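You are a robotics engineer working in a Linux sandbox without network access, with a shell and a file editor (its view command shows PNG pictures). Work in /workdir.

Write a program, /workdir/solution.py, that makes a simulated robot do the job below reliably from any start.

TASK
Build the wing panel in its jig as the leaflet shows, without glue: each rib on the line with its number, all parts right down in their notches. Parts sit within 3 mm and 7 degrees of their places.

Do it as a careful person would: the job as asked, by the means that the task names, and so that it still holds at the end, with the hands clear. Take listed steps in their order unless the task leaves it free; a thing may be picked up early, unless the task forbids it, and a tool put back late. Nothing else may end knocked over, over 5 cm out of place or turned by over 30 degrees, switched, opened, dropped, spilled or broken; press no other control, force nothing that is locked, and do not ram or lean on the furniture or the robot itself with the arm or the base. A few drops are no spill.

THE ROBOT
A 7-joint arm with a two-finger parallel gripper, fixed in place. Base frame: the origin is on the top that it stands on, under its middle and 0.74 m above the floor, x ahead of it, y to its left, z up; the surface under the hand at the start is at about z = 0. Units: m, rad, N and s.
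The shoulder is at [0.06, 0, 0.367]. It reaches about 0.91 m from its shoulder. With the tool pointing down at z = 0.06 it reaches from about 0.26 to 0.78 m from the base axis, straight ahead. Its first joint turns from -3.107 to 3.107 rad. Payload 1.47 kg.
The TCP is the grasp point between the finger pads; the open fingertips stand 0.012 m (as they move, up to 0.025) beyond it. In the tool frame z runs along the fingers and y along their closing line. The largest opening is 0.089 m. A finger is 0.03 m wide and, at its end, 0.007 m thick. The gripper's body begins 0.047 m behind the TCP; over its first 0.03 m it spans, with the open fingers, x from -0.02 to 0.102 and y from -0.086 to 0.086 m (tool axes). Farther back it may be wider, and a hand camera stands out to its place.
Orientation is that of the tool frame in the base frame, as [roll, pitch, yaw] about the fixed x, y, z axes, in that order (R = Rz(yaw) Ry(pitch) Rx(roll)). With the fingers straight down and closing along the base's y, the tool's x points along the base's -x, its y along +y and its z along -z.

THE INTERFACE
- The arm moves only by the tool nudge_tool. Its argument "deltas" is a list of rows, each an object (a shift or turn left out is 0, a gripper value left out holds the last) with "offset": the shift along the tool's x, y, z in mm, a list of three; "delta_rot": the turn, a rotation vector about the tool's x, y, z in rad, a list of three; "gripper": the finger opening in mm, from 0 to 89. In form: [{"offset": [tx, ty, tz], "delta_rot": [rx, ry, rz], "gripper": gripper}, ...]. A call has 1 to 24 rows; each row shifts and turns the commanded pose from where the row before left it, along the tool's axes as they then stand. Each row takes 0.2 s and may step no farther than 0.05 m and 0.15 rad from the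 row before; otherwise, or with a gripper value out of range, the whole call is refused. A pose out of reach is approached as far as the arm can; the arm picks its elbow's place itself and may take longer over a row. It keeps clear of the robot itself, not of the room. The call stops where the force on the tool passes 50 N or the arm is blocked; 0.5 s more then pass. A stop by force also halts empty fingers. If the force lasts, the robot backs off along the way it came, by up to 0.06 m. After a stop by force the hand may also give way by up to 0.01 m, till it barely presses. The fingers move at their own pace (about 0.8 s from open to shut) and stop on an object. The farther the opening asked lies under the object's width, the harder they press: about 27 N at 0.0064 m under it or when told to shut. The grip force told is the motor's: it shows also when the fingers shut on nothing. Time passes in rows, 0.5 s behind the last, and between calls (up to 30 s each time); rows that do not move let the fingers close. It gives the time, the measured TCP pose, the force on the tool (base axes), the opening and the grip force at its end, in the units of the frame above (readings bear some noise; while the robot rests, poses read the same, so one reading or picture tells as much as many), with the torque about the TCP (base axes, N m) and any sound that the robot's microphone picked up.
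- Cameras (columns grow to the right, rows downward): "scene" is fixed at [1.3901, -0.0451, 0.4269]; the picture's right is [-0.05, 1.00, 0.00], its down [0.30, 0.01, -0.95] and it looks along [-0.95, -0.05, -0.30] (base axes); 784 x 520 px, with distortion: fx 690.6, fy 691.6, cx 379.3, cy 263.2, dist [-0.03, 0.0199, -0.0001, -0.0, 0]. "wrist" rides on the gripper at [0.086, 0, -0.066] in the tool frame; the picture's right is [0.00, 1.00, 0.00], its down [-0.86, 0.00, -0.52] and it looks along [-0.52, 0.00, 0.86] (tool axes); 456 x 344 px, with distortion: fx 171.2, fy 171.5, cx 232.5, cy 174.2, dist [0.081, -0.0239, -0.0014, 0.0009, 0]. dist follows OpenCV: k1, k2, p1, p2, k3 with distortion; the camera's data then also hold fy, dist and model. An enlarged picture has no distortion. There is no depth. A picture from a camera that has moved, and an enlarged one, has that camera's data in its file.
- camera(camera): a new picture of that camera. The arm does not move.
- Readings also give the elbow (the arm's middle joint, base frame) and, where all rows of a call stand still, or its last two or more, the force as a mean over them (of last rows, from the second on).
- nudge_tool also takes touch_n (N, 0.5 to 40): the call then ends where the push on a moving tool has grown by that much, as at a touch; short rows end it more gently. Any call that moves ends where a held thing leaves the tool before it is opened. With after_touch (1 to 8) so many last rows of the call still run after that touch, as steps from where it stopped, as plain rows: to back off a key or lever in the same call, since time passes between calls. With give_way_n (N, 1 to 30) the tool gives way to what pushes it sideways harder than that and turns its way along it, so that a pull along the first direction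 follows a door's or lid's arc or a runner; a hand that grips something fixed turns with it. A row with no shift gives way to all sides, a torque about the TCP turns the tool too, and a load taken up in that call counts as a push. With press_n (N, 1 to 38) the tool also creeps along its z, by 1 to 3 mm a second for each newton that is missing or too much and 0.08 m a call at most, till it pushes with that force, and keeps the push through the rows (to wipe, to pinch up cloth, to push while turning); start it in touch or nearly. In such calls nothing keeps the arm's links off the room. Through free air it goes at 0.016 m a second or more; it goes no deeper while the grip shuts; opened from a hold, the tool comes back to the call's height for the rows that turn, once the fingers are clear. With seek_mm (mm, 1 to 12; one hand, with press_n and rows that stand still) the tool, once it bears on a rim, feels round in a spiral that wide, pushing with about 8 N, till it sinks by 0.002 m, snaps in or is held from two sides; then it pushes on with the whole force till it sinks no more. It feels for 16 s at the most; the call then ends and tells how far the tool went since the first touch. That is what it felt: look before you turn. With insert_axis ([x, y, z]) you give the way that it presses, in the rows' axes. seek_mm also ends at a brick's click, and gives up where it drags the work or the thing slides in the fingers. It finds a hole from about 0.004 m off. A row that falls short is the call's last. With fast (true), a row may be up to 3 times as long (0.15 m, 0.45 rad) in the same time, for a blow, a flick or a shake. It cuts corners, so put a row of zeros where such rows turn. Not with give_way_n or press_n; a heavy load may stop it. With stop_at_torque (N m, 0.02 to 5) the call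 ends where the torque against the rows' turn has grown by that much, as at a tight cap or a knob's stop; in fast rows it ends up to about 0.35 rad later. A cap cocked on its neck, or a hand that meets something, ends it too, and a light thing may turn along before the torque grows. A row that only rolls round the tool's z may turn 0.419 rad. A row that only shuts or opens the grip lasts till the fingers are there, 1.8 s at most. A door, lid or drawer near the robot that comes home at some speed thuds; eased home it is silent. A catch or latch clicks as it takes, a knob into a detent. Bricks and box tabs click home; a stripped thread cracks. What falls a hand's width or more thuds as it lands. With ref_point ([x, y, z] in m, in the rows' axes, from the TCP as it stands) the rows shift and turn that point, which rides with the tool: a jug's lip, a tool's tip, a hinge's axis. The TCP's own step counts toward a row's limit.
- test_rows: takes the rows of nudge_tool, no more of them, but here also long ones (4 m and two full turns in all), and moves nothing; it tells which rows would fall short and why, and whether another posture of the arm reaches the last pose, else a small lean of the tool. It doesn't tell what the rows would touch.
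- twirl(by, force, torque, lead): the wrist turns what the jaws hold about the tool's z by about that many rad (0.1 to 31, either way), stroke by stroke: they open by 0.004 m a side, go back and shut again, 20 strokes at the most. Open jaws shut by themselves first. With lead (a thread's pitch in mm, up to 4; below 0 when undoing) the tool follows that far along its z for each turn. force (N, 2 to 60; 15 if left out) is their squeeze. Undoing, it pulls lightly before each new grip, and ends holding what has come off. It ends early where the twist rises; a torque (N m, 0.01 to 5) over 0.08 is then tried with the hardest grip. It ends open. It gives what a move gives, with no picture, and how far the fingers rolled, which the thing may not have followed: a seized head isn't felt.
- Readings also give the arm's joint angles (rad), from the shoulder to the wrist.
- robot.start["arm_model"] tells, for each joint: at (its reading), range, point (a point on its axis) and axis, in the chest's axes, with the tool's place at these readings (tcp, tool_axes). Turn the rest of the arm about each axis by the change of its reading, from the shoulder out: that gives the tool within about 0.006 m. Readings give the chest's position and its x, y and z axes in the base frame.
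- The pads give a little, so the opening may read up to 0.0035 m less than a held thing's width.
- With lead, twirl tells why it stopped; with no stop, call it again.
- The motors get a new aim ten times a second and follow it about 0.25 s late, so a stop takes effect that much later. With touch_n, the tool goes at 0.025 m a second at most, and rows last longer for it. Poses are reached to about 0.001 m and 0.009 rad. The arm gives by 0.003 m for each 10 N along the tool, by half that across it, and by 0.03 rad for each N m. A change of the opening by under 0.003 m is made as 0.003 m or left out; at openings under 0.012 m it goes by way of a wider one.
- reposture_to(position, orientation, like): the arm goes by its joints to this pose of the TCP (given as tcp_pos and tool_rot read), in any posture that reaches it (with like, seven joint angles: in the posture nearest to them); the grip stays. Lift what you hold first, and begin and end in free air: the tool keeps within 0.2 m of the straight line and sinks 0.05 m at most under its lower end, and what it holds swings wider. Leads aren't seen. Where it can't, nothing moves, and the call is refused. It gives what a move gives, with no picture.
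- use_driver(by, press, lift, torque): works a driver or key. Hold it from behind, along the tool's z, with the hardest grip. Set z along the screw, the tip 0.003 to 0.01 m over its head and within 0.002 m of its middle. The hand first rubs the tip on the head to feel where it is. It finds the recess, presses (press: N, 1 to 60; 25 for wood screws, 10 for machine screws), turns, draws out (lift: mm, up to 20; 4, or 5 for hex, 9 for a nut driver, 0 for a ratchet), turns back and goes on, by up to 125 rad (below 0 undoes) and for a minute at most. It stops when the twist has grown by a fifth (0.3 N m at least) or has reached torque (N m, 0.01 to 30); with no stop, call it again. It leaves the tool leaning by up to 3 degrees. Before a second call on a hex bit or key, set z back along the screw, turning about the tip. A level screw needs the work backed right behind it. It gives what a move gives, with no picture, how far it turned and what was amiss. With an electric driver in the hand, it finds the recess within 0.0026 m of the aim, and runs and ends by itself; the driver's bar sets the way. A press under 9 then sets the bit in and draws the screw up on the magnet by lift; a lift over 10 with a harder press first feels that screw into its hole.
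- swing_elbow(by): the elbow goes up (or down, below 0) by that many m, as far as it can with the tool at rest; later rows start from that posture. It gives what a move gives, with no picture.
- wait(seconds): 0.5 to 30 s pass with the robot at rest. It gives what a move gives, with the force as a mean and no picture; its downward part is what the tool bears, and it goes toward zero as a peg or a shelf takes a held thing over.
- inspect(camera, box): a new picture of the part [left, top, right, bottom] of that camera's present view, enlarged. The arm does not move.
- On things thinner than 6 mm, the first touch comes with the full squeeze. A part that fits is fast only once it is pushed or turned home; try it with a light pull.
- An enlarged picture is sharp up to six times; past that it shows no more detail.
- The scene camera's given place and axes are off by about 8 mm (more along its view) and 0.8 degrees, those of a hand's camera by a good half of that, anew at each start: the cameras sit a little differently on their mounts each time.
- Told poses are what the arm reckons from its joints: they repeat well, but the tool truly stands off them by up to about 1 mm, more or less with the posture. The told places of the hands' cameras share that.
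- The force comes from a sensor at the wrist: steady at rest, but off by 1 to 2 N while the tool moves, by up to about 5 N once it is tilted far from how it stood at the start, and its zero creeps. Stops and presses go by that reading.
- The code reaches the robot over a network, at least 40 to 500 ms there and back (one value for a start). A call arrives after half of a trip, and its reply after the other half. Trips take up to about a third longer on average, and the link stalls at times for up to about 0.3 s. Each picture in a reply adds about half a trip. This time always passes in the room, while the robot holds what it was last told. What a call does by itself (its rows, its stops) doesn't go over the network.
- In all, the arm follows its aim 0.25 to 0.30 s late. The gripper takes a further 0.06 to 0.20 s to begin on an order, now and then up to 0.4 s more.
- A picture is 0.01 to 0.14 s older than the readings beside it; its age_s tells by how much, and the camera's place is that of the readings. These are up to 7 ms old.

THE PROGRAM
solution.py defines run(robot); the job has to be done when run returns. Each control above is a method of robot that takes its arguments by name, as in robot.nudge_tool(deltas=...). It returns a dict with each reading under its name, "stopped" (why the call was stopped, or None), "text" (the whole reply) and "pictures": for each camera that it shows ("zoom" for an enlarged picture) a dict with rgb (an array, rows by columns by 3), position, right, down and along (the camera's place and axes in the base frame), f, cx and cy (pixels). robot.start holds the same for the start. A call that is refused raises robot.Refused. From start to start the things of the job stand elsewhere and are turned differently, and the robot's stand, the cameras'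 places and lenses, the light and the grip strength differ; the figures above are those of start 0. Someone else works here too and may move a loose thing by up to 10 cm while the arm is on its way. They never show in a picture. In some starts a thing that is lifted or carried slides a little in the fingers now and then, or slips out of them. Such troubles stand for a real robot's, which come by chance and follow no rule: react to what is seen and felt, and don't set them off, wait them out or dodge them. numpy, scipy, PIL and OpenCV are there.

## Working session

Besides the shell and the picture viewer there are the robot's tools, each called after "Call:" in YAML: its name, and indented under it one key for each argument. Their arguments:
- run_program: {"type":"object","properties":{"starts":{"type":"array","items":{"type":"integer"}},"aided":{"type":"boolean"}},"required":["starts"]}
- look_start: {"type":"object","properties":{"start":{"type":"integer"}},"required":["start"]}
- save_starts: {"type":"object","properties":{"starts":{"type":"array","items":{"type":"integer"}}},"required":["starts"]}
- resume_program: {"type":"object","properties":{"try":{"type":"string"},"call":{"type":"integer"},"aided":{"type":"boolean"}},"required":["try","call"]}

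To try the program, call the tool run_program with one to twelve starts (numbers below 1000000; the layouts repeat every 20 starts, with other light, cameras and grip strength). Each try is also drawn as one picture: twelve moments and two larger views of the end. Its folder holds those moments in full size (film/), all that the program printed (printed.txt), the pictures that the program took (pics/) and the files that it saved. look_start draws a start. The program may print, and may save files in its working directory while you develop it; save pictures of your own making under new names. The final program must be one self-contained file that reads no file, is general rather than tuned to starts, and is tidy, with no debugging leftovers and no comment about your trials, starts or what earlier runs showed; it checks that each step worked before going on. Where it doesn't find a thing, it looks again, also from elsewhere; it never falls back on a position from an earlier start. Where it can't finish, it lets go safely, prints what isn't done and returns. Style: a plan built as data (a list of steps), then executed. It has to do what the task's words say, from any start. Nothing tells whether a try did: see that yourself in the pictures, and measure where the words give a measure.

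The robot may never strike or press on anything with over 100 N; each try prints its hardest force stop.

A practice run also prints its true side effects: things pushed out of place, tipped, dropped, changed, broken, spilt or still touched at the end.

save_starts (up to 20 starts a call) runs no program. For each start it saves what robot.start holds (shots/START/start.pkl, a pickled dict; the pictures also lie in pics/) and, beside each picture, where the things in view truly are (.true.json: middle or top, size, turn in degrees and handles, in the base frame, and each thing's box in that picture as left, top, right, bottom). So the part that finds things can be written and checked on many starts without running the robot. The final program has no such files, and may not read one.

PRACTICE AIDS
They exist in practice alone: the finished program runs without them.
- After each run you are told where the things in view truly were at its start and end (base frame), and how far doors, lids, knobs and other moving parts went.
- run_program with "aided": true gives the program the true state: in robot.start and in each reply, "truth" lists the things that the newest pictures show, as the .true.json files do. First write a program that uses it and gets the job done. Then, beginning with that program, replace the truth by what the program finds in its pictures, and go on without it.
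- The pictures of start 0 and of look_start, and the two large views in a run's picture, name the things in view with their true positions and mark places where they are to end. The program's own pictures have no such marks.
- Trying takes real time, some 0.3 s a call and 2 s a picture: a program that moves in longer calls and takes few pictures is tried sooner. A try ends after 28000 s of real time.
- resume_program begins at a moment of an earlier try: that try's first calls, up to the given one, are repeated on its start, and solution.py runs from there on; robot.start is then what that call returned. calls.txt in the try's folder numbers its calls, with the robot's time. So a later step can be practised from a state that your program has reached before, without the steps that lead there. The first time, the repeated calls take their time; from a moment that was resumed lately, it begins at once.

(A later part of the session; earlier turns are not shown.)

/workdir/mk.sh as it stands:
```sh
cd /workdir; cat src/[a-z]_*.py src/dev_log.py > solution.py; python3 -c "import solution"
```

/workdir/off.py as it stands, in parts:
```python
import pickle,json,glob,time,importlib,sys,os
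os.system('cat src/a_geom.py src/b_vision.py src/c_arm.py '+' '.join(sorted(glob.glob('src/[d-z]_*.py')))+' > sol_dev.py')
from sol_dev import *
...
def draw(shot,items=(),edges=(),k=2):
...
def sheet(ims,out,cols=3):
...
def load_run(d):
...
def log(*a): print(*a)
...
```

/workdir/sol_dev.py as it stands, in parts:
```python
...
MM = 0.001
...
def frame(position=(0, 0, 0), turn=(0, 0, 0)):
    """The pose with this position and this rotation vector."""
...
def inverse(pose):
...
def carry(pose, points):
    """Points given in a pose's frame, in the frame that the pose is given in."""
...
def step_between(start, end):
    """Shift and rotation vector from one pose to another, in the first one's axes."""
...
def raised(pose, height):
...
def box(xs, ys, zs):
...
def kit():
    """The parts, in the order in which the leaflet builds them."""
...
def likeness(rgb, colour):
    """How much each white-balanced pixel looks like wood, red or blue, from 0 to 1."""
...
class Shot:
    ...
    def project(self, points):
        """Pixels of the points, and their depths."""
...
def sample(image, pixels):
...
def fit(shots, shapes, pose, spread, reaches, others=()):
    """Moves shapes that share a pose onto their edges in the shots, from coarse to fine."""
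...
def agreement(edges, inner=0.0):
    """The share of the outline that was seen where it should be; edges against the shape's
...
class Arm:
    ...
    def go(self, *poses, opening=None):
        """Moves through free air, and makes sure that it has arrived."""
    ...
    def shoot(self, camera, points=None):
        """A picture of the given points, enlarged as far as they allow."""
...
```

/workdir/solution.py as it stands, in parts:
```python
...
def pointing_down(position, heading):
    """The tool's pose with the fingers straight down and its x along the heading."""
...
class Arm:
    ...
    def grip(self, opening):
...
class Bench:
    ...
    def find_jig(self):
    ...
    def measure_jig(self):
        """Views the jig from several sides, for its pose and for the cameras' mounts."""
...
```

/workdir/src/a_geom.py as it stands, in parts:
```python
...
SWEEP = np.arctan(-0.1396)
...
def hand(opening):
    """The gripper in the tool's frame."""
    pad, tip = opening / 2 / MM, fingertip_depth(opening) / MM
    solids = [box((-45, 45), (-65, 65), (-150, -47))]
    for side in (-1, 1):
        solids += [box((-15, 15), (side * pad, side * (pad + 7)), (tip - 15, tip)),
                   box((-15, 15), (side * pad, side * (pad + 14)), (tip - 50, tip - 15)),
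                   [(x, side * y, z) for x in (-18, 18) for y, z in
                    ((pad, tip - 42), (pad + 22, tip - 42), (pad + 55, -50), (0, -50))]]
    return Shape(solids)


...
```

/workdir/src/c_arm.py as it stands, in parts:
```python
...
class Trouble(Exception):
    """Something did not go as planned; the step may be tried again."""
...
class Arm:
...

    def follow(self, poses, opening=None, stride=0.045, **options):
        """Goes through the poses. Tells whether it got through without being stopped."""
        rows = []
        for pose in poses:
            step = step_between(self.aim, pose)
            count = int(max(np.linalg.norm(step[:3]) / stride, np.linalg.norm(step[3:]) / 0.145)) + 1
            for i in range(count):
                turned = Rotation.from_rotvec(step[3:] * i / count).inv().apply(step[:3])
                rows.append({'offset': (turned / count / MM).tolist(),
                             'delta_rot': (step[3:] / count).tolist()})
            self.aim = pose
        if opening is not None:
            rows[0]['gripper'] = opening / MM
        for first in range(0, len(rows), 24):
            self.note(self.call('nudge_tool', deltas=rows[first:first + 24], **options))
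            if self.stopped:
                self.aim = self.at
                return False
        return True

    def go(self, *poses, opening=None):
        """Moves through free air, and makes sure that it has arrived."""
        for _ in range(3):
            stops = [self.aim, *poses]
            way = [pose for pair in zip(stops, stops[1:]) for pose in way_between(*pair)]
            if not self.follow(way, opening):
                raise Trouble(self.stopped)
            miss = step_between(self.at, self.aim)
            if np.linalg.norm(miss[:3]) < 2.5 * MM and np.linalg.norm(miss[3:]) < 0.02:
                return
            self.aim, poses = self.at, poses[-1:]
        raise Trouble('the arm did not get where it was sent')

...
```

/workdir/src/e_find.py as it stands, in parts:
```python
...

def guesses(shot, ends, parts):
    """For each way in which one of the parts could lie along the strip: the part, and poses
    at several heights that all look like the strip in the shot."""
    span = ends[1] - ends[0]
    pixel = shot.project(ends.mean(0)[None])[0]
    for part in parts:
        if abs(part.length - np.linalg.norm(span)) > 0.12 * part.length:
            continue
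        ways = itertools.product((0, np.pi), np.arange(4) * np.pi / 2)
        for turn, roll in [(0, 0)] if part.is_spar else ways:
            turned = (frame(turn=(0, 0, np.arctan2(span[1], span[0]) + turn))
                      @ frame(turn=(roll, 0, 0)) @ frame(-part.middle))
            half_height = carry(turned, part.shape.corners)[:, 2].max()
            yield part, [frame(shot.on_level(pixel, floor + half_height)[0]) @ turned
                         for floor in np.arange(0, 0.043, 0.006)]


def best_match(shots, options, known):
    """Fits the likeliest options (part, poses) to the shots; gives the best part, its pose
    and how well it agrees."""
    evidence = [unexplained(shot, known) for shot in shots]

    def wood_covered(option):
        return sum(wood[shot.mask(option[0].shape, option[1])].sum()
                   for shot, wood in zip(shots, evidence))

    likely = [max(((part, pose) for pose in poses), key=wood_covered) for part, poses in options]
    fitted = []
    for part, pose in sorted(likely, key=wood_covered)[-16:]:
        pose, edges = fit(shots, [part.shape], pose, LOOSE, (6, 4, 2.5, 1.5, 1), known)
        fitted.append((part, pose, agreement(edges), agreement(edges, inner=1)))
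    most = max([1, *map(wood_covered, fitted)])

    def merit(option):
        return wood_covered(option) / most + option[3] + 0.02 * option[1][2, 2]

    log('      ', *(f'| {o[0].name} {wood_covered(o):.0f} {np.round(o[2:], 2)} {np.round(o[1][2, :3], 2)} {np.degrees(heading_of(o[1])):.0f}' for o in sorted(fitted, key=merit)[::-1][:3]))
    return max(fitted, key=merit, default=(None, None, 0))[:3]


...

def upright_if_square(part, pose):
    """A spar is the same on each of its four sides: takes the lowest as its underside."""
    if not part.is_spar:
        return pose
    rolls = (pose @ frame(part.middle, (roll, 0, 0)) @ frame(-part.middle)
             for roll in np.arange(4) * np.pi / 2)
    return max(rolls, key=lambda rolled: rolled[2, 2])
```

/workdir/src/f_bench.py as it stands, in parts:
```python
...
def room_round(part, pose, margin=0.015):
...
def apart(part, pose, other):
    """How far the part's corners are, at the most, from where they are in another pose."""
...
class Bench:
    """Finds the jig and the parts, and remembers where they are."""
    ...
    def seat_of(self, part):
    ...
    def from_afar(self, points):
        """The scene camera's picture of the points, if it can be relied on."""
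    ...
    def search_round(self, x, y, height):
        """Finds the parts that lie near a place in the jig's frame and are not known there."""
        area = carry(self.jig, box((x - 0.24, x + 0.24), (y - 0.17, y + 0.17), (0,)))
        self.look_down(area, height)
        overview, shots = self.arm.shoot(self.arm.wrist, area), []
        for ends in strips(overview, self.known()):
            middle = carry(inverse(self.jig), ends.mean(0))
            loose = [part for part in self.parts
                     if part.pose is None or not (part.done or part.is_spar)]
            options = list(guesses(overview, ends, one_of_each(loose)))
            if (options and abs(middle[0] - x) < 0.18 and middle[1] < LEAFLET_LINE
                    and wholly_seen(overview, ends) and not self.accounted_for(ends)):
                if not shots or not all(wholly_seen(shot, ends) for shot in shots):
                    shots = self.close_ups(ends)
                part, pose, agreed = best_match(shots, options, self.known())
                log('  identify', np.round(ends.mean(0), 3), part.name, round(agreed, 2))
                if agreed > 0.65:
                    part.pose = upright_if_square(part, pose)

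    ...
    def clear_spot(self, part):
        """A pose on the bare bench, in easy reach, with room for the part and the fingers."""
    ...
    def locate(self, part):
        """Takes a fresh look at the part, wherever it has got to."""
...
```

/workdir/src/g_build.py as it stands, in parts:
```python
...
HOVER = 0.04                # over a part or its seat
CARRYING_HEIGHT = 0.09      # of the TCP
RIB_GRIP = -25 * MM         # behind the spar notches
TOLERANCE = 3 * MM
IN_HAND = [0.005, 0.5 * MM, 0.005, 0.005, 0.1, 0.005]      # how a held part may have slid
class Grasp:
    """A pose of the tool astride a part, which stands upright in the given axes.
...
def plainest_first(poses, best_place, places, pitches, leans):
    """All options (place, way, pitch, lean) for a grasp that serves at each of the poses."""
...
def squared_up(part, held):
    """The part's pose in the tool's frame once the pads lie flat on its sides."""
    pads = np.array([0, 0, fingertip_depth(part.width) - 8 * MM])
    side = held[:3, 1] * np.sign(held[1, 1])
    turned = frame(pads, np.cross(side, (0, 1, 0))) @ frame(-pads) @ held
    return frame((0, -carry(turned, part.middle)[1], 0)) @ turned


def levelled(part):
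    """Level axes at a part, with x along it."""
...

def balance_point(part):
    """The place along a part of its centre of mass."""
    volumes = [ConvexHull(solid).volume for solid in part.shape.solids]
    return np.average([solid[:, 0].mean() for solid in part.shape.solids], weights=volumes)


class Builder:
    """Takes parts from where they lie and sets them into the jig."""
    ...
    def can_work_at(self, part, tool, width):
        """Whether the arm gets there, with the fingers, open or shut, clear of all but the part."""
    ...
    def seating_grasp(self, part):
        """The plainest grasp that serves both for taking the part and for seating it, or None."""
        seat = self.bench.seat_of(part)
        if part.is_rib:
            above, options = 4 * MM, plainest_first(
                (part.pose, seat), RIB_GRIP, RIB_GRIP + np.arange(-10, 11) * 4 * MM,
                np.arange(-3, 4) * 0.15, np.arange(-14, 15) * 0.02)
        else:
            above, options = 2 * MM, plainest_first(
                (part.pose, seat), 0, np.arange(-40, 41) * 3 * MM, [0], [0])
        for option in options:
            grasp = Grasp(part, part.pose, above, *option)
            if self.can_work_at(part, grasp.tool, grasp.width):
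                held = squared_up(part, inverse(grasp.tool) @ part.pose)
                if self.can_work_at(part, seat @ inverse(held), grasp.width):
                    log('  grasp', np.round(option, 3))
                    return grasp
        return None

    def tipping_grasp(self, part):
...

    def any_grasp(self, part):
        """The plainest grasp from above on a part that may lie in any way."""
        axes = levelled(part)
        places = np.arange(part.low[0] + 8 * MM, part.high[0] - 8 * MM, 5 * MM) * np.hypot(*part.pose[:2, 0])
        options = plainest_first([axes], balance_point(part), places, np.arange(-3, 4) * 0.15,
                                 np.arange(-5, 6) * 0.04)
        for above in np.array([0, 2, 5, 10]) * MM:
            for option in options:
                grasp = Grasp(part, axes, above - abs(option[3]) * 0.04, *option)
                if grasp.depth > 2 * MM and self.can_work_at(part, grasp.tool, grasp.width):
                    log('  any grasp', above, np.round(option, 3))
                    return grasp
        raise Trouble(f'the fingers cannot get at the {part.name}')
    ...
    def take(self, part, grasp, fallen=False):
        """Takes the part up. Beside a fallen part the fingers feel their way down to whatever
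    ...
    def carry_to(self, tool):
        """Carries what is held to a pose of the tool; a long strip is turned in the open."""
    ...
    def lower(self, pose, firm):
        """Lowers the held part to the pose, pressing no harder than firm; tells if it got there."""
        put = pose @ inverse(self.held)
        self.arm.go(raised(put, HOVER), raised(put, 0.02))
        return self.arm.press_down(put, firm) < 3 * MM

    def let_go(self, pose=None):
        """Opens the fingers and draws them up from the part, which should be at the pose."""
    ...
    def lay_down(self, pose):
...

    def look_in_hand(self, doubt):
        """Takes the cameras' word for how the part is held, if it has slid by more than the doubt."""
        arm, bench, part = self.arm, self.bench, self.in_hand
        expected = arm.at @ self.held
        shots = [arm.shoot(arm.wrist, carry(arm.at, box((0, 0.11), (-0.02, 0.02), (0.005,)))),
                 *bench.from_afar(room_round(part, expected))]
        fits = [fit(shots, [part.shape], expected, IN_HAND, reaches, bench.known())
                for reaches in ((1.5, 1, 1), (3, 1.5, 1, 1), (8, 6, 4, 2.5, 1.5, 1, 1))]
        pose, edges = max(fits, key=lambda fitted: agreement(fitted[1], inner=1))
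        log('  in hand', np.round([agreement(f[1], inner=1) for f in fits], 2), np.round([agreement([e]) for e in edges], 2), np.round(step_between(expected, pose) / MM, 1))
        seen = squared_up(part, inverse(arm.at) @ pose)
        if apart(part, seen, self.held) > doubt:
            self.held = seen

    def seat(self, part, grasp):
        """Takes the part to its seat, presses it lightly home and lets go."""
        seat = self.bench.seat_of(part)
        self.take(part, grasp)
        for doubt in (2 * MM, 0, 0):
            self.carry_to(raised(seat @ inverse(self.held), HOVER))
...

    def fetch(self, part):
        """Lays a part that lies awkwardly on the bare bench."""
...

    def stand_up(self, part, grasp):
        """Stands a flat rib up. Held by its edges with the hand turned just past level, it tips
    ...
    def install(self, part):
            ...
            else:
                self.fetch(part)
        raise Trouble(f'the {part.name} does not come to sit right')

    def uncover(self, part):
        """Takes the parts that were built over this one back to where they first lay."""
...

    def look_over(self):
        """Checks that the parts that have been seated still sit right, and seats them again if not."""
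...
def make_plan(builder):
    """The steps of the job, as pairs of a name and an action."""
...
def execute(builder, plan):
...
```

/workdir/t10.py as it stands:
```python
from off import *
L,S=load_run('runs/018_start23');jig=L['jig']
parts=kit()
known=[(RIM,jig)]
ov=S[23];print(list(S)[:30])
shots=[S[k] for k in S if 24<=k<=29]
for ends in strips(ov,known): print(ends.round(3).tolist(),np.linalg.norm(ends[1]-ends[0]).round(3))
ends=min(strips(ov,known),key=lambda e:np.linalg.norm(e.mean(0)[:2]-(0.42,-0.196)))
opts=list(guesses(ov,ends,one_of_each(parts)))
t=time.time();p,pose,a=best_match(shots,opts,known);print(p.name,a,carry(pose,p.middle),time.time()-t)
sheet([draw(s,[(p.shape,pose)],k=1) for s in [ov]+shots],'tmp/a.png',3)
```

View /workdir/tmp/a.png

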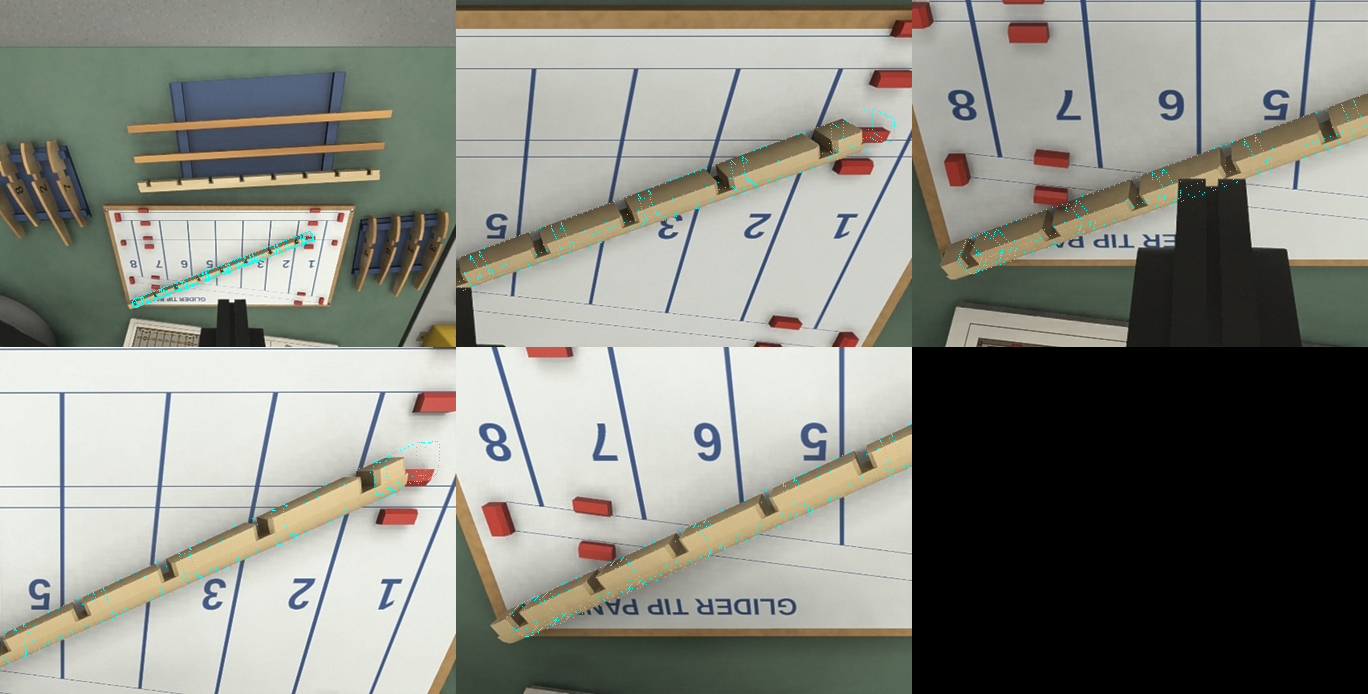

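```bash
cd /workdir && cat > ed.py <<'E'
def sub(f,a,b):
    f='/workdir/src/'+f if '/' not in f else f
    s=open(f).read(); assert s.count(a)==1,(f,a,s.count(a)); open(f,'w').write(s.replace(a,b))
def between(f,a,b,new):
    f='/workdir/src/'+f
    s=open(f).read(); i=s.index(a); j=s.index(b,i+1); open(f,'w').write(s[:i]+new+s[j:])
E
python3 - <<'E'
from ed import *
sub('e_find.py','''    likely = [max(((part, pose) for pose in poses), key=wood_covered) for part, poses in options]
    fitted = []
    for part, pose in sorted(likely, key=wood_covered)[-16:]:
''','''    def likeliest(part, poses):
        return max(((part, pose) for pose in poses), key=wood_covered)

    likely = [likeliest(part, poses) for part, poses in options]
    likely = [likeliest(part, [pose @ frame((shift * MM, 0, 0)) for shift in range(-18, 19, 3)])
              for part, pose in likely]
    fitted = []
    for part, pose in sorted(likely, key=wood_covered)[-16:]:
''')
sub('e_find.py','''def guesses(''','''def still_there(shot, part):
    """Whether the shot shows wood where the part was last seen."""
    mask = shot.mask(part.shape, part.pose) & ~shot.mask(*shot.gripper)
    return likeness(shot.rgb, 'wood')[mask].sum() > 0.5 * max(mask.sum(), 100)


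def guesses(''')
sub('f_bench.py','''            loose = [part for part in self.parts
                     if part.pose is None or not (part.done or part.is_spar)]
''','''            loose = [part for part in self.parts if part.pose is None
                     or not (part.done or part.is_spar or still_there(overview, part))]
''')
between('g_build.py','    def look_in_hand','    def seat(self','''    def look_in_hand(self, doubt):
        """Takes the cameras' word for how the part is held, if it has slid by more than the doubt."""
        arm, bench, part = self.arm, self.bench, self.in_hand
        shots = [arm.shoot(arm.wrist, carry(arm.at, box((0, 0.11), (-0.02, 0.02), (0.005,)))),
                 *bench.from_afar(room_round(part, arm.at @ self.held, 0.03))]
        agreed, seen = 0.5, self.held
        for tilt, slide in itertools.product((0, -0.12, 0.12, -0.3, 0.3), (0, 6, 12, 18)):
            guess = arm.at @ frame((0, 0, slide * MM), (0, tilt, 0)) @ self.held
            for reaches in ((1.5, 1, 1), (3, 1.5, 1, 1), (6, 4, 2.5, 1.5, 1, 1)):
                pose, edges = fit(shots, [part.shape], guess, IN_HAND, reaches, bench.known())
                if agreement(edges, inner=1) > agreed:
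                    agreed, seen = agreement(edges, inner=1), squared_up(part, inverse(arm.at) @ pose)
            if agreed > 0.75:
                break
        log('  in hand', round(agreed, 2), tilt, slide, np.round(step_between(self.held, seen) / MM, 1))
        if apart(part, seen, self.held) > doubt:
            self.held = seen

''')
sub('g_build.py','''        self.arm.go(raised(put, HOVER), raised(put, 0.02))
''','''        self.arm.go(raised(put, HOVER))
''')
E
python3 t10.py | tail -2 | cut -c1-300; grep -h "in hand" runs/018*/log.txt | awk '{print $4}' | tr -d '[' | sort | head -20 | tr '\n' ' '; grep -h "in hand" runs/018*/log.txt | wc -l
cat > t11.py <<'E'
from off import *
import re
# replay look_in_hand on logged shots
for run,k,name in (('018_start16',179,'rib 2'),):
    L,S=load_run('runs/'+run)
    class R: pass
    b=Builder.__new__(Builder);b.parts=kit();b.arm=R();b.arm.wrist=S[k].camera;b.arm.at=S[k].gripper[1]
    b.bench=Bench(b.arm,b.parts);b.bench.jig=L['jig'];b.bench.scene_usable=False
    for p in b.parts:
        if p.name==name: break
        p.pose=b.bench.seat_of(p)
    b.in_hand=p;b.held=inverse(b.arm.at)@raised(b.bench.seat_of(p),HOVER)
    b.arm.shoot=lambda c,pts:S[k];b.bench.from_afar=lambda pts:[S[k+1]]
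    t=time.time();b.look_in_hand(0);print(time.time()-t)
    sheet([draw(S[j],[(p.shape,b.arm.at@b.held)],k=1) for j in (k,k+1)],'tmp/a.png',2)
E
python3 t11.py
```

```text
       | leading edge 26828 [0.94 0.96] [ 0.   -0.01  1.  ] -21 | leading edge 26233 [0.95 0.91] [-0.   -1.   -0.02] 159 | trailing edge 26055 [0.73 0.69] [ 0.   -0.06  1.  ] 159
leading edge 0.9443507588532883 [ 0.41883724 -0.19506951  0.01914753] 1.9894933700561523
0.29 0.36 0.56 0.62 0.67 0.68 0.68 0.7 0.7 0.7 0.71 0.71 0.71 0.72 0.73 0.73 0.73 0.75 0.75 0.75 146
  in hand 0.8 0 12 [  0.4  -0.2 -18.1  -1.5   4.5   0.1]
0.5134372711181641
```

```bash
cd /workdir && grep -A4 -E "in hand \[0\.(36|56|62)" runs/018*/log.txt | cut -c10-150; grep -c JAM runs/018*/log.txt | tr '\n' ' '; echo; grep -h "over" runs/018*/log.txt | grep -v hover | awk '{print $(NF-2), $NF}' | sort -n | sed -n '1,4p' | tr '\n' ';'; grep -h " over" runs/018*/log.txt | awk '{print $NF}' | sort -n | tail -5 | tr '\n' ' '; grep -h misfit runs/018*/log.txt | awk '$3<20{print $3}' | sort -n | tail -12 | tr '\n' ' '
```

```text
start16/log.txt:[372]   in hand [0.56 0.95 0.95] [0.97 0.96] [-0.1  0.7 -2.9 -1.2 26.3  1.1]
start16/log.txt-[374]   ease [ 0.2 -0.2  1.2] [-0.2  0.  -0.1]
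start16/log.txt-[375]   ease [-0.1 -0.3 -0.3] [-0.7  0.3  4. ]
start16/log.txt-[383]   refit rib 8 [0.97 0.96 0.98] [-0.2  0.  -0.4 -3.4 -0.4  1.6]
start16/log.txt-[383]   misfit 0.5

start21/log.txt:[203]   in hand [0.36 0.7  0.91] [0.89 0.99] [-0.3 -0.6 -3.2  0.7 -8.7 -1.5]
start21/log.txt-[205]   ease [0.1 0.2 1.1] [-0.4  0.7 -0.3]
start21/log.txt-[206]   ease [ 0.4  0.4 -0.5] [0.5 0.3 1.6]
start21/log.txt-[207]   ease [ 0.3  0.5 -0.5] [-2.1  1.2  8. ]
start21/log.txt-[215]   refit rib 2 [0.93 0.93 0.97] [ 0.6 -0.7  0.1  1.1 -2.7 -3.8]

start21/log.txt:[328]   in hand [0.62 0.62 0.62] [0.65 0.63] [-0.1 -0.1  0.6 -0.  -2.5 -0.2]
start21/log.txt-[330]   ease [-0.2 -0.6  0.8] [-0.6  0.  -0.5]
start21/log.txt-[331]   ease [-0.1 -0.4 -0.3] [-1.2  0.1  3.4]
start21/log.txt-[341]   refit rib 7 [0.9  0.9  0.76] [-0.7 -1.1  0.1  1.8 -0.3  0.5]
start21/log.txt-[341]   misfit 1.3
runs/018_start16/log.txt:0 runs/018_start17/log.txt:0 runs/018_start18/log.txt:1 runs/018_start19/log.txt:0 runs/018_start20/log.txt:0 runs/018_start21/log.txt:0 runs/018_start22/log.txt:0 runs/018_start23/log.txt:0 runs/018_start24/log.txt:0 runs/018_start25/log.txt:0 runs/018_start26/log.txt:0 runs/018_start27/log.txt:0 
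0.69 1.9;0.78 2.3;0.78 2.8;0.79 9.6;2.7 2.8 2.8 3.3 9.6 1.6 1.6 1.6 1.6 1.6 1.6 1.8 1.8 1.8 2.0 2.0 18.7 
```

```bash
cd /workdir && f=$(grep -l "0.79 .* 9.6" runs/018*/log.txt); echo $f; tail -22 $f | cut -c1-150; grep -B8 -A8 JAM runs/018_start18/log.txt | cut -c1-150
```

```text
runs/018_start16/log.txt
[399]   ease [-0.1 -0.2  6.9] [-0.3 -0.1 -0.2]
[400]   ease [-0.2 -0.2  5.7] [-1.1 -0.5  2.7]
[401]   ease [-0.3  0.5  4.3] [-0.9 -1.1  2.5]
[402]   ease [ 0.2 -0.1  2.9] [-1.4 -0.7  5.9]
[403]   ease [-0.9  0.7 -0.6] [-0.1 -0.5  3.1]
[413]   refit top spar [0.96 1.   0.94 0.9  0.25] [ 1.2 -0.5  0.4 12.2  0.1  2. ]
[413]   misfit 1.5
[426]   over leading edge 0.86 0.89 0.8
[426]   over lower spar 0.82 0.83 0.9
[426]   over trailing edge 0.86 0.89 0.5
[426]   over rib 1 0.99 0.96 0.5
[426]   over rib 2 0.94 0.95 0.6
[426]   over rib 3 0.95 0.96 0.6
[426]   over rib 4 0.79 0.6 9.6
[426]   over rib 5 0.96 0.95 0.6
[426]   over rib 6 0.99 0.95 0.6
[426]   over rib 7 0.97 0.95 0.7
[426]   over rib 8 0.98 0.93 1.2
[426]   over top spar 0.92 0.93 1.0
[426] rib 4
[433]   refit rib 4 [0.98 0.91 0.15] [ 0.7  0.4  0.2 -2.3  2.7 -1.6]
[433]   misfit 0.5
[185]     ~ nudge_tool stopped in row 7: the force on the tool changed by as much as was asked; the commanded pose now lies on the row's line, as far 
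[185]   ease [ 0.7 -0.9 10.9] [0.1 0.1 0.2]
[186]   ease [ 0.9 -0.6 10.4] [-0.4  0.8  2.8]
[187]   ease [ 0.9 -0.4 10. ] [0.4 0.  4.3]
[188]   ease [ 1.2 -0.5  8.1] [-1.9  1.6  6.9]
[189]   ease [ 1.6 -0.3  6.9] [0.1 0.5 6.2]
[190]   ease [ 1.7 -0.4  6.6] [-2.2  1.3 10.9]
[191]   ease [ 1.3 -0.4  6. ] [-3.5  1.8 13.2]
[192]   JAM
[195]   in hand [0.93 0.93 0.93] [0.97 1.  ] [ 0.2  0.3 -0.7 -0.4 63.7  0.7]
[197]     ~ nudge_tool stopped in row 8: the force on the tool changed by as much as was asked; the commanded pose now lies on the row's line, as far 
[197]   ease [ 0.5 -0.   6.7] [0.1 0.1 0.1]
[198]   ease [0.8 0.2 4.8] [ 0.1 -0.3  0. ]
[199]   ease [0.8 0.6 2.4] [ 0.1 -0.2  0. ]
[200]   ease [0.6 0.5 1.7] [ 0.1 -0.1  0.1]
[201]   ease [1.  0.2 0.8] [-1.3  0.2  3.5]
[211]   refit rib 2 [0.93 0.97 0.99] [ 0.9 -0.7  0.2 -5.1 -1.1 -0.7]
```

```bash
cd /workdir && python3 - <<'E'
from ed import *
sub('g_build.py','''                if agreement(edges, inner=1) > agreed:
                    agreed, seen = agreement(edges, inner=1), squared_up(part, inverse(arm.at) @ pose)
''','''                merit = agreement(edges, inner=1) - 0.002 * slide - 0.1 * abs(tilt)
                if merit > best:
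                    best, seen = merit, squared_up(part, inverse(arm.at) @ pose)
''')
sub('g_build.py','agreed, seen = 0.5, self.held','best, seen = 0.45, self.held')
sub('g_build.py','if agreed > 0.75:','if best > 0.7:')
sub('g_build.py',"log('  in hand', round(agreed, 2)","log('  in hand', round(best, 2)")
E
python3 t11.py; sh mk.sh; cat >> solution.py <<'E'
def _run(robot):
    b=Builder(robot);b.bench.find_jig();b.bench.measure_jig();a=b.arm
    for o,h in ((0.013,0),(0.02,0),(0.013,np.pi/2)):
        a.go(pointing_down((0.6,-0.08,0.15),h),opening=o);a.grip(o)
        a.shoot(a.scene,carry(a.at,box((0,),(-.1,.1),(-.17,.04))) if h==0 else carry(a.at,box((-.1,.1),(0,),(-.17,.04))))
E
```

```text
  in hand 0.78 0 12 [  0.4  -0.2 -18.1  -1.5   4.5   0.1]
0.5558786392211914
```

Call:
run_program:
  starts: [0]

```text
start 0: the program ran to its end; ended at 42 s after 29 calls; force stops 0; side effects: none; picture: runs/019_start0/film.png
truly, at the start (base frame, m): leading edge middle [0.612, -0.005, 0.019], turned 135.0 degrees; trailing edge middle [0.536, -0.081, 0.018], turned 135.0 degrees; spruce spar middle [0.587, -0.031, 0.016], turned 135.0 degrees; spruce spar middle [0.561, -0.056, 0.016], turned 135.0 degrees; wing rib middle [0.616, -0.374, 0.019], turned 132.0 degrees; wing rib middle [0.296, 0.087, 0.019], turned 157.0 degrees; wing rib middle [0.643, -0.396, 0.019], turned 132.0 degrees; wing rib middle [0.577, -0.318, 0.019], turned 132.0 degrees; wing rib middle [0.237, 0.121, 0.019], turned 157.0 degrees; wing rib middle [0.604, -0.339, 0.019], turned 132.0 degrees; wing rib middle [0.333, 0.087, 0.019], turned 157.0 degrees; wing rib middle [0.272, 0.116, 0.019], turned 157.0 degrees; leaflet middle [0.272, -0.337, 0.133], turned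 138.0 degrees
truly, at the end (base frame, m): leading edge middle [0.612, -0.005, 0.019], turned 135.0 degrees; trailing edge middle [0.536, -0.081, 0.018], turned 135.0 degrees; spruce spar middle [0.587, -0.031, 0.016], turned 135.0 degrees; spruce spar middle [0.561, -0.056, 0.016], turned 135.0 degrees; wing rib middle [0.616, -0.374, 0.019], turned 132.0 degrees; wing rib middle [0.296, 0.087, 0.019], turned 157.0 degrees; wing rib middle [0.643, -0.396, 0.019], turned 132.0 degrees; wing rib middle [0.577, -0.318, 0.019], turned 132.0 degrees; wing rib middle [0.237, 0.121, 0.019], turned 157.0 degrees; wing rib middle [0.604, -0.339, 0.019], turned 132.0 degrees; wing rib middle [0.333, 0.087, 0.019], turned 157.0 degrees; wing rib middle [0.272, 0.116, 0.019], turned 157.0 degrees; stick rest middle [0.574, -0.043, 0.006], turned 135.0 degrees; rib holder middle [0.618, -0.349, 0.007], turned 132.0 degrees; rib holder middle [0.287, 0.107, 0.007], turned 157.0 degrees; leaflet middle [0.272, -0.337, 0.133], turned 138.0 degrees
```

```bash
cd /workdir && cat > t12.py <<'E'
from off import *
L,S=load_run('runs/019_start0');ks=list(S)[-3:]
ims=[]
for k in ks[:2]:
    s=S[k];shape,tool=s.gripper
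    # rectify onto the tool's y-z plane
    yy,zz=np.meshgrid(np.arange(-100,100,.33),np.arange(-170,40,.33))
    P=carry(tool,np.dstack([0*yy,yy,zz])*MM)
    im=np.clip(sample(s.raw,s.project(P)[0])*1.8,0,255).astype(np.uint8)
    for c in shape.solids:
        q=((c[:,1:]/MM+(100,170))/.33).astype(np.int32);cv2.polylines(im,[cv2.convexHull(q)],True,(0,255,255),1)
    for y in range(-100,100,20): cv2.putText(im,str(y),(int((y+100)/.33)-8,630),0,.4,(255,0,255))
    for z in range(-160,40,20): cv2.putText(im,str(z),(0,int((z+170)/.33)+4),0,.4,(255,0,255))
    ims.append(im)
sheet(ims,'tmp/a.png',2)
E
python3 t12.py
```

```text
(no output)
```

View /workdir/tmp/a.png

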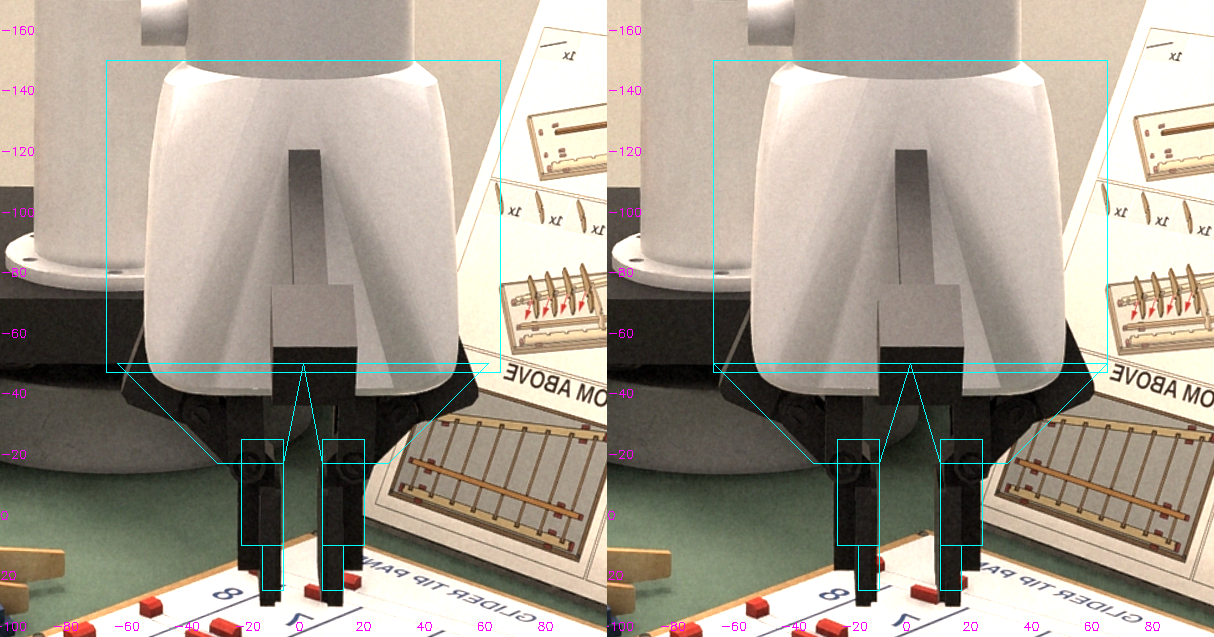

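```bash
cd /workdir && python3 - <<'E'
from ed import *
sub('a_geom.py','''(tip - 15, tip)),
                   box((-15, 15), (side * pad, side * (pad + 14)), (tip - 50, tip - 15)),
                   [(x, side * y, z) for x in (-18, 18) for y, z in
                    ((pad, tip - 42), (pad + 22, tip - 42), (pad + 55, -50), (0, -50))]]''','''(tip - 13, tip)),
                   box((-15, 15), (side * pad, side * (pad + 14)), (tip - 50, tip - 13)),
                   [(x, side * y, z) for x in (-18, 18) for y, z in
                    ((pad, tip - 42), (pad + 22, tip - 42), (pad + 54, -42), (0, -50))]]''')
between('e_find.py','def upright_if_square','zzzz' if False else '\n    return max(rolls','''def quarter_rolled(part, pose):
    """The pose, rolled about the part's middle by the quarter turns that bring its z most upright."""
    rolls = (pose @ frame(part.middle, (roll, 0, 0)) @ frame(-part.middle)
             for roll in np.arange(4) * np.pi / 2)''')
sub('f_bench.py','part.pose = upright_if_square(part, pose)','part.pose = quarter_rolled(part, pose) if part.is_spar else pose')
sub('g_build.py','''    side = held[:3, 1] * np.sign(held[1, 1])
''','''    side = max(*held[:3, 1:3].T, *-held[:3, 1:3].T, key=lambda axis: axis[1])
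''')
sub('g_build.py','''def balance_point(part):''','''def resting(part, pose, height):
    """The pose, raised or lowered until the part's lowest corner is at that height."""
    return raised(pose, height - carry(pose, part.shape.corners)[:, 2].min())


def balance_point(part):''')
sub('g_build.py','''RIB_GRIP = ''','''ROLLING_PLACE = frame((0, 66 * MM, 0), (0, 0, SWEEP))      # on the plan, between the blocks
ROLLING_LEAN = 0.66
RIB_GRIP = ''')
sub('g_build.py','''    def any_grasp(self, part):
        """The plainest grasp from above on a part that may lie in any way."""''','''    def rolling_grasp(self, part):
        """A shallow grasp on an edge strip that does not lie on its underside, or None."""
        if part.is_rib or part.is_spar or part.pose[2, 2] > 0.7:
            return None
        axes = quarter_rolled(part, part.pose)
        for option in plainest_first((axes, self.rolling_axes(part)), 0, np.arange(-10, 11) * 4 * MM,
                                     [0], [0]):
            grasp = Grasp(part, axes, 7 * MM, *option)
            if self.can_work_at(part, grasp.tool, grasp.width):
                return grasp
        return None

    def rolling_axes(self, part, lean=0.0):
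        """Where such a strip is to lie so that leaning it toward the front brings its top up."""
        axes = quarter_rolled(part, part.pose)
        turn = 0 if part.pose[:3, 2] @ axes[:3, 1] > 0 else np.pi
        return self.bench.jig @ ROLLING_PLACE @ frame(turn=(lean, 0, 0)) @ frame(turn=(0, 0, turn))

    def any_grasp(self, part):
        """The plainest grasp from above on a part that may lie in any way, or None."""''')
sub('g_build.py','''                    return grasp
        raise Trouble(f'the fingers cannot get at the {part.name}')
''','''                    return grasp
        return None
''')
between('g_build.py','    def fetch(self','    def stand_up','''    def fetch(self, part, grasp):
        """Lays a part that lies awkwardly on the bare bench, or a strip back where it came from."""
        if part.is_rib or part.home is None:
            spot = self.bench.clear_spot(part) @ frame((-part.middle[0], 0, 0))
        else:
            spot = part.home
        pose = resting(part, spot @ inverse(levelled(part)) @ part.pose, spot[2, 3])
        self.take(part, grasp, fallen=True)
        self.lay_down(pose)

    def roll_over(self, part, grasp):
        """Rolls an edge strip by a quarter turn. It is leaned onto one corner on the plan, and
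        trips over that corner as the fingers move on and open."""
        arm, jig = self.arm, self.bench.jig
        roll = inverse(quarter_rolled(part, part.pose)) @ part.pose
        level, leaned = (resting(part, self.rolling_axes(part, lean) @ roll, jig[2, 3])
                         for lean in (0, ROLLING_LEAN))
        self.take(part, grasp)
        self.carry_to(raised(level @ inverse(self.held), HOVER))
        self.lower(leaned, 3)
        onward = -(jig @ ROLLING_PLACE)[:3, 1]
        arm.sweep([frame(onward * far * MM + (0, 0, high * MM)) @ arm.aim for far, high in
                   ((6, 0), (12, 0), (18, 0), (24, 1), (30, 4), (40, 15))], arm.opening + 6 * MM, 2)
        self.let_go()

''')
sub('g_build.py','''            else:
                self.fetch(part)
''','''            elif grasp := self.rolling_grasp(part):
                self.roll_over(part, grasp)
            elif grasp := self.any_grasp(part):
                self.fetch(part, grasp)
            else:
                self.make_room(part)
''')
between('g_build.py','    def uncover','    def look_over','''    def take_back(self, part):
        """Takes a seated part back to where it first lay."""
        self.bench.locate(part)
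        if not (grasp := self.seating_grasp(part)):
            raise Trouble(f'the fingers cannot get at the {part.name}')
        self.take(part, grasp)
        self.lay_down(part.home)

    def uncover(self, part):
        """Takes off the parts that were built over this one."""
        for later in self.parts[:self.parts.index(part):-1]:
            if later.done and not (later.is_rib and part.is_rib):
                self.take_back(later)

    def make_room(self, part):
        """Takes out the seated rib that stands closest beside a part that cannot be grasped."""
        def gap(other):
            return np.abs(carry(inverse(other.pose) @ part.pose, part.shape.points)[:, 1]).min()

        ribs = [other for other in self.parts if other.is_rib and other.done]
        if not ribs or min(map(gap, ribs)) > 0.02:
            raise Trouble(f'the fingers cannot get at the {part.name}')
        self.take_back(min(ribs, key=gap))

''')
sub('c_arm.py','''    def go(self''','''    def sweep(self, poses, opening, row):
        """Goes through the poses, one to a row; the fingers open in the given row."""
        self.follow(poses, opening, opening_row=row)

    def go(self''')
sub('c_arm.py','stride=0.045, **options','stride=0.045, opening_row=0, **options')
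sub('c_arm.py',"rows[0]['gripper']","rows[opening_row]['gripper']")
E
cat > tmp/pre.py <<'E'
def _roll(b,p,k):
    """rolls p once, whichever way it lies; k flips the direction"""
    b.bench.locate(p);log('POSE',p.name,np.round(p.pose[2,:3],2),np.round(carry(inverse(b.bench.jig)@p.pose,p.middle)/MM))
    axes=quarter_rolled(p,p.pose)
    b.rolling_axes=lambda part,lean=0.: b.bench.jig@ROLLING_PLACE@frame(turn=(lean,0,0))@frame(turn=(0,0,k*np.pi))
    g=None
    for option in plainest_first((axes,b.rolling_axes(p)),0,np.arange(-10,11)*4*MM,[0],[0]):
        g=Grasp(p,axes,7*MM,*option)
        if b.can_work_at(p,g.tool,g.width): break
    b.roll_over(p,g);del b.rolling_axes
def _run(robot):
    b=Builder(robot);b.bench.find_jig();b.bench.measure_jig()
    plan=make_plan(b)
    def rolls(p,k,n):
        for i in range(n): _roll(b,p,k)
    K=int(b.bench.jig[0,3]>0.46)
    execute(b,[('r',lambda:rolls(b.parts[0],K,4))]+plan[2:4]+[('r',lambda:rolls(b.parts[2],K,4))]+plan[4:5])
TRIES=2
E
sh mk.sh; cat tmp/pre.py >> solution.py
```

```text
(no output)
```

Call:
run_program:
  starts: [0,7]

```text
start 0: the program ran to its end; ended at 179 s after 114 calls; force stops 0; side effects: none; picture: runs/020_start0/film.png
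truly, at the start (base frame, m): leading edge middle [0.612, -0.005, 0.019], turned 135.0 degrees; trailing edge middle [0.536, -0.081, 0.018], turned 135.0 degrees; spruce spar middle [0.587, -0.031, 0.016], turned 135.0 degrees; spruce spar middle [0.561, -0.056, 0.016], turned 135.0 degrees; wing rib middle [0.616, -0.374, 0.019], turned 132.0 degrees; wing rib middle [0.296, 0.087, 0.019], turned 157.0 degrees; wing rib middle [0.643, -0.396, 0.019], turned 132.0 degrees; wing rib middle [0.577, -0.318, 0.019], turned 132.0 degrees; wing rib middle [0.237, 0.121, 0.019], turned 157.0 degrees; wing rib middle [0.604, -0.339, 0.019], turned 132.0 degrees; wing rib middle [0.333, 0.087, 0.019], turned 157.0 degrees; wing rib middle [0.272, 0.116, 0.019], turned 157.0 degrees; leaflet middle [0.272, -0.337, 0.133], turned 138.0 degrees
truly, at the end (base frame, m): leading edge middle [0.405, -0.182, 0.019], turned 127.0 degrees; trailing edge middle [0.536, -0.083, 0.018], turned 135.0 degrees; spruce spar middle [0.587, -0.032, 0.016], turned 135.0 degrees; spruce spar middle [0.562, -0.057, 0.016], turned 135.0 degrees; wing rib middle [0.616, -0.374, 0.019], turned 132.0 degrees; wing rib middle [0.296, 0.087, 0.019], turned 157.0 degrees; wing rib middle [0.643, -0.396, 0.019], turned 132.0 degrees; wing rib middle [0.577, -0.318, 0.019], turned 132.0 degrees; wing rib middle [0.237, 0.121, 0.019], turned 157.0 degrees; wing rib middle [0.604, -0.339, 0.019], turned 132.0 degrees; wing rib middle [0.333, 0.087, 0.019], turned 157.0 degrees; wing rib middle [0.272, 0.116, 0.019], turned 157.0 degrees; leaflet middle [0.272, -0.337, 0.133], turned 138.0 degrees; stick rest middle [0.574, -0.045, 0.006], turned 135.0 degrees; rib holder middle [0.618, -0.349,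 0.007], turned 132.0 degrees; rib holder middle [0.287, 0.107, 0.007], turned 157.0 degrees
Trying to r: stopped in row 4: the held thing left the tool; the commanded pose is now the measured one.
Trying to r: stopped in row 5: the arm was blocked (forearm on something outside); the commanded pose is now the measured one.
Not done: r; seat the leading edge; seat the lower spar; r; seat the trailing edge.

start 7: the program ran to its end; ended at 264 s after 156 calls; force stops 0; side effects: none; picture: runs/020_start7/film.png
truly, at the start (base frame, m): leading edge middle [0.645, -0.037, 0.019], turned 136.0 degrees; trailing edge middle [0.569, -0.114, 0.018], turned 136.0 degrees; spruce spar middle [0.62, -0.063, 0.016], turned 136.0 degrees; spruce spar middle [0.594, -0.089, 0.016], turned 136.0 degrees; wing rib middle [0.682, -0.389, 0.019], turned 135.0 degrees; wing rib middle [0.257, 0.036, 0.019], turned 106.0 degrees; wing rib middle [0.71, -0.409, 0.019], turned 135.0 degrees; wing rib middle [0.64, -0.334, 0.019], turned 135.0 degrees; wing rib middle [0.247, 0.104, 0.019], turned 106.0 degrees; wing rib middle [0.668, -0.354, 0.019], turned 135.0 degrees; wing rib middle [0.281, 0.008, 0.019], turned 106.0 degrees; wing rib middle [0.265, 0.074, 0.019], turned 106.0 degrees; rib holder middle [0.267, 0.057, 0.007], turned 106.0 degrees; stick rest middle [0.607, -0.076, 0.006], turned 136.0 degrees
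truly, at the end (base frame, m): leading edge middle [0.454, -0.208, 0.018], turned -52.0 degrees; trailing edge middle [0.569, -0.114, 0.018], turned 136.0 degrees; spruce spar middle [0.62, -0.063, 0.016], turned 136.0 degrees; spruce spar middle [0.594, -0.089, 0.016], turned 136.0 degrees; wing rib middle [0.682, -0.389, 0.019], turned 135.0 degrees; wing rib middle [0.257, 0.036, 0.019], turned 106.0 degrees; wing rib middle [0.71, -0.409, 0.019], turned 135.0 degrees; wing rib middle [0.64, -0.334, 0.019], turned 135.0 degrees; wing rib middle [0.247, 0.104, 0.019], turned 106.0 degrees; wing rib middle [0.668, -0.354, 0.019], turned 135.0 degrees; wing rib middle [0.281, 0.008, 0.019], turned 106.0 degrees; wing rib middle [0.265, 0.074, 0.019], turned 106.0 degrees; leaflet middle [0.282, -0.371, 0.133], turned 139.0 degrees; stick rest middle [0.607, -0.076, 0.006], turned 136.0 degrees; rib holder middle [0.683, -0.364, 0.007], turned 135.0 degrees; rib holder middle [0.267, 0.057, 0.007], turned 106.0 degrees
Trying to r: the leading edge is no longer where it was.
Trying to r: the leading edge is no longer where it was.
Not done: r; seat the leading edge; seat the lower spar; r; seat the trailing edge.
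```

```bash
cd /workdir && for s in 0 7; do tail -n +12 runs/020_start$s/log.txt | grep -v "rib " | cut -c1-200; echo; done
```

```text
[58] POSE leading edge [0. 0. 1.] [ -23. -214.    7.]
[60]   hover 0.96 [-0.3 -0.4  0.2 -0.1 -0.  -0.4]
[62]   shut 0.012 [ 0.7 -0.3 -1.1  6.2 -1.8 -2.4] [0.3 0.2 1.1]
[63]     ~ nudge_tool stopped in row 4: the held thing left the tool; the commanded pose is now the measured one []
[63] TROUBLE stopped in row 4: the held thing left the tool; the commanded pose is now the measured one
[72]        | leading edge 27732 [0.92 0.96] [ 0.    0.22 -0.98] 135 | leading edge 27201 [0.92 0.91] [-0.   -0.99  0.11] -45 | leading edge 26277 [0.69 0.67] [-0.   -0.15  0.99] 135
[72]   identify [0.626 0.01  0.018] leading edge 0.92
[72] POSE leading edge [ 0.    0.22 -0.98] [ -22. -233.   -5.]
[74]   hover 0.96 [ 0.1  0.1  0.1  0.  -0.   1.1]
[76]   shut 0.0132 [-0.2  0.1 -0.5  0.3 -0.3 -2.7] [0.  0.8 1.1]
[80]   ease [0.8 0.5 0.8] [ 0.5 -0.2  0.1]
[81]   ease [ 1.2  0.6 -0.1] [-0.5  0.5  3.6]
[93]        | leading edge 24135 [0.98 0.97] [ 0.   -1.    0.04] 128 | leading edge 23914 [0.74 0.66] [-0.   -0.04  1.  ] -52 | leading edge 22083 [0.7  0.68] [-0.   -1.   -0.05] -52
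[93]   identify [ 0.423 -0.171  0.018] leading edge 0.98
[93] POSE leading edge [ 0.   -1.    0.04] [-5. 38.  7.]
[95]   hover 0.95 [-0.1  0.1  0.  -0.  -1.7 -0.6]
[97]   shut 0.0132 [ 0.1 -0.9  0.3  4.  -3.1  6. ] [ 0.1 -0.3  0.5]
[101]   ease [-1.4 -0.4  0.2] [-0.2  0.1  0.2]
[102]   ease [-1.2 -0.5 -0.3] [-0.6  0.4  3.4]
[112]     ~ nudge_tool stopped in row 5: the arm was blocked (forearm on something outside); the commanded pose is now the measured one []
[112] TROUBLE stopped in row 5: the arm was blocked (forearm on something outside); the commanded pose is now the measured one

[74] POSE leading edge [-0.   -0.01  1.  ] [ -18. -214.    7.]
[76]   hover 0.99 [ 0.1 -0.6  0.2 -0.   0.1 -1.1]
[78]   shut 0.0119 [ 0.8 -0.4 -1.2 -2.8  1.1  0.5] [-0.2  0.   0.5]
[85]   ease [-0.6  0.4 -0.1] [-0.2 -0.2 -0.2]
[86]   ease [-0.4  0.4 -0.3] [-1.5  1.   5.5]
[98]        | leading edge 27047 [0.98 0.98] [-0.   -1.   -0.04] -53 | leading edge 26142 [0.7  0.65] [-0.   -0.03  1.  ] 127 | leading edge 25212 [0.7  0.58] [ 0.   -1.   -0.01] 127
[98]   identify [ 0.449 -0.211  0.018] leading edge 0.98
[98] POSE leading edge [-0.   -1.   -0.04] [-2. 45.  7.]
[100]   hover 1.0 [-0.3  0.   0.  -0.   0.7  1.4]
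[102]   shut 0.014 [-0.5 -0.2  2.   5.3 -4.5 -5.2] [ 0.2 -0.1  0.5]
[106]   ease [0.3 0.2 0.6] [-0.2  0.1  1.2]
[107]   ease [0.4 0.3 0.5] [-1.2  1.3  5.6]
[119]        | leading edge 24013 [0.6  0.44] [-0. -1. -0.] 128 | leading edge 23407 [0.68 0.46] [-0.    1.    0.01] 128 | leading edge 21772 [0.57 0.53] [ 0.   -1.    0.01] -52
[119]   identify [ 0.454 -0.208  0.018] leading edge 0.6
[127]        | leading edge 24308 [0.67 0.51] [-0.01 -1.   -0.  ] 128 | leading edge 23627 [0.68 0.47] [0. 1. 0.] 128 | leading edge 22010 [0.57 0.53] [ 0.   -1.    0.01] -52
[127]   identify [ 0.455 -0.208  0.018] leading edge 0.67
[127] POSE leading edge [-0.01 -1.   -0.  ] [-7. 39. 14.]
[129]   hover 0.59 [ 0.1 -0.1  0.4  0.   0.9  0.2]
[129] TROUBLE the leading edge is no longer where it was
[136]   refit leading edge [0.46 0.49 0.88 0.87] [-0.6  0.  -0.1 -1.  -0.1 -2.6]
[144]        | leading edge 24337 [0.64 0.48] [-0.   -1.   -0.01] 128 | leading edge 22139 [0.57 0.53] [ 0.   -1.    0.02] -52 | leading edge 23600 [0.67 0.46] [-0.    1.    0.01] 128
[144]   identify [ 0.454 -0.208  0.018] leading edge 0.64
[152]        | leading edge 24913 [0.72 0.5 ] [-0. -1.  0.] 128 | leading edge 22036 [0.58 0.52] [ 0. -1.  0.] -52 | leading edge 23638 [0.66 0.46] [0.   1.   0.01] 128
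[152]   identify [ 0.455 -0.209  0.018] leading edge 0.72
[152] POSE leading edge [-0. -1.  0.] [-4. 39. 13.]
[154]   hover 0.78 [  1.    1.6  -0.2   0.    0.2 -12.8]
[154] TROUBLE the leading edge is no longer where it was
```

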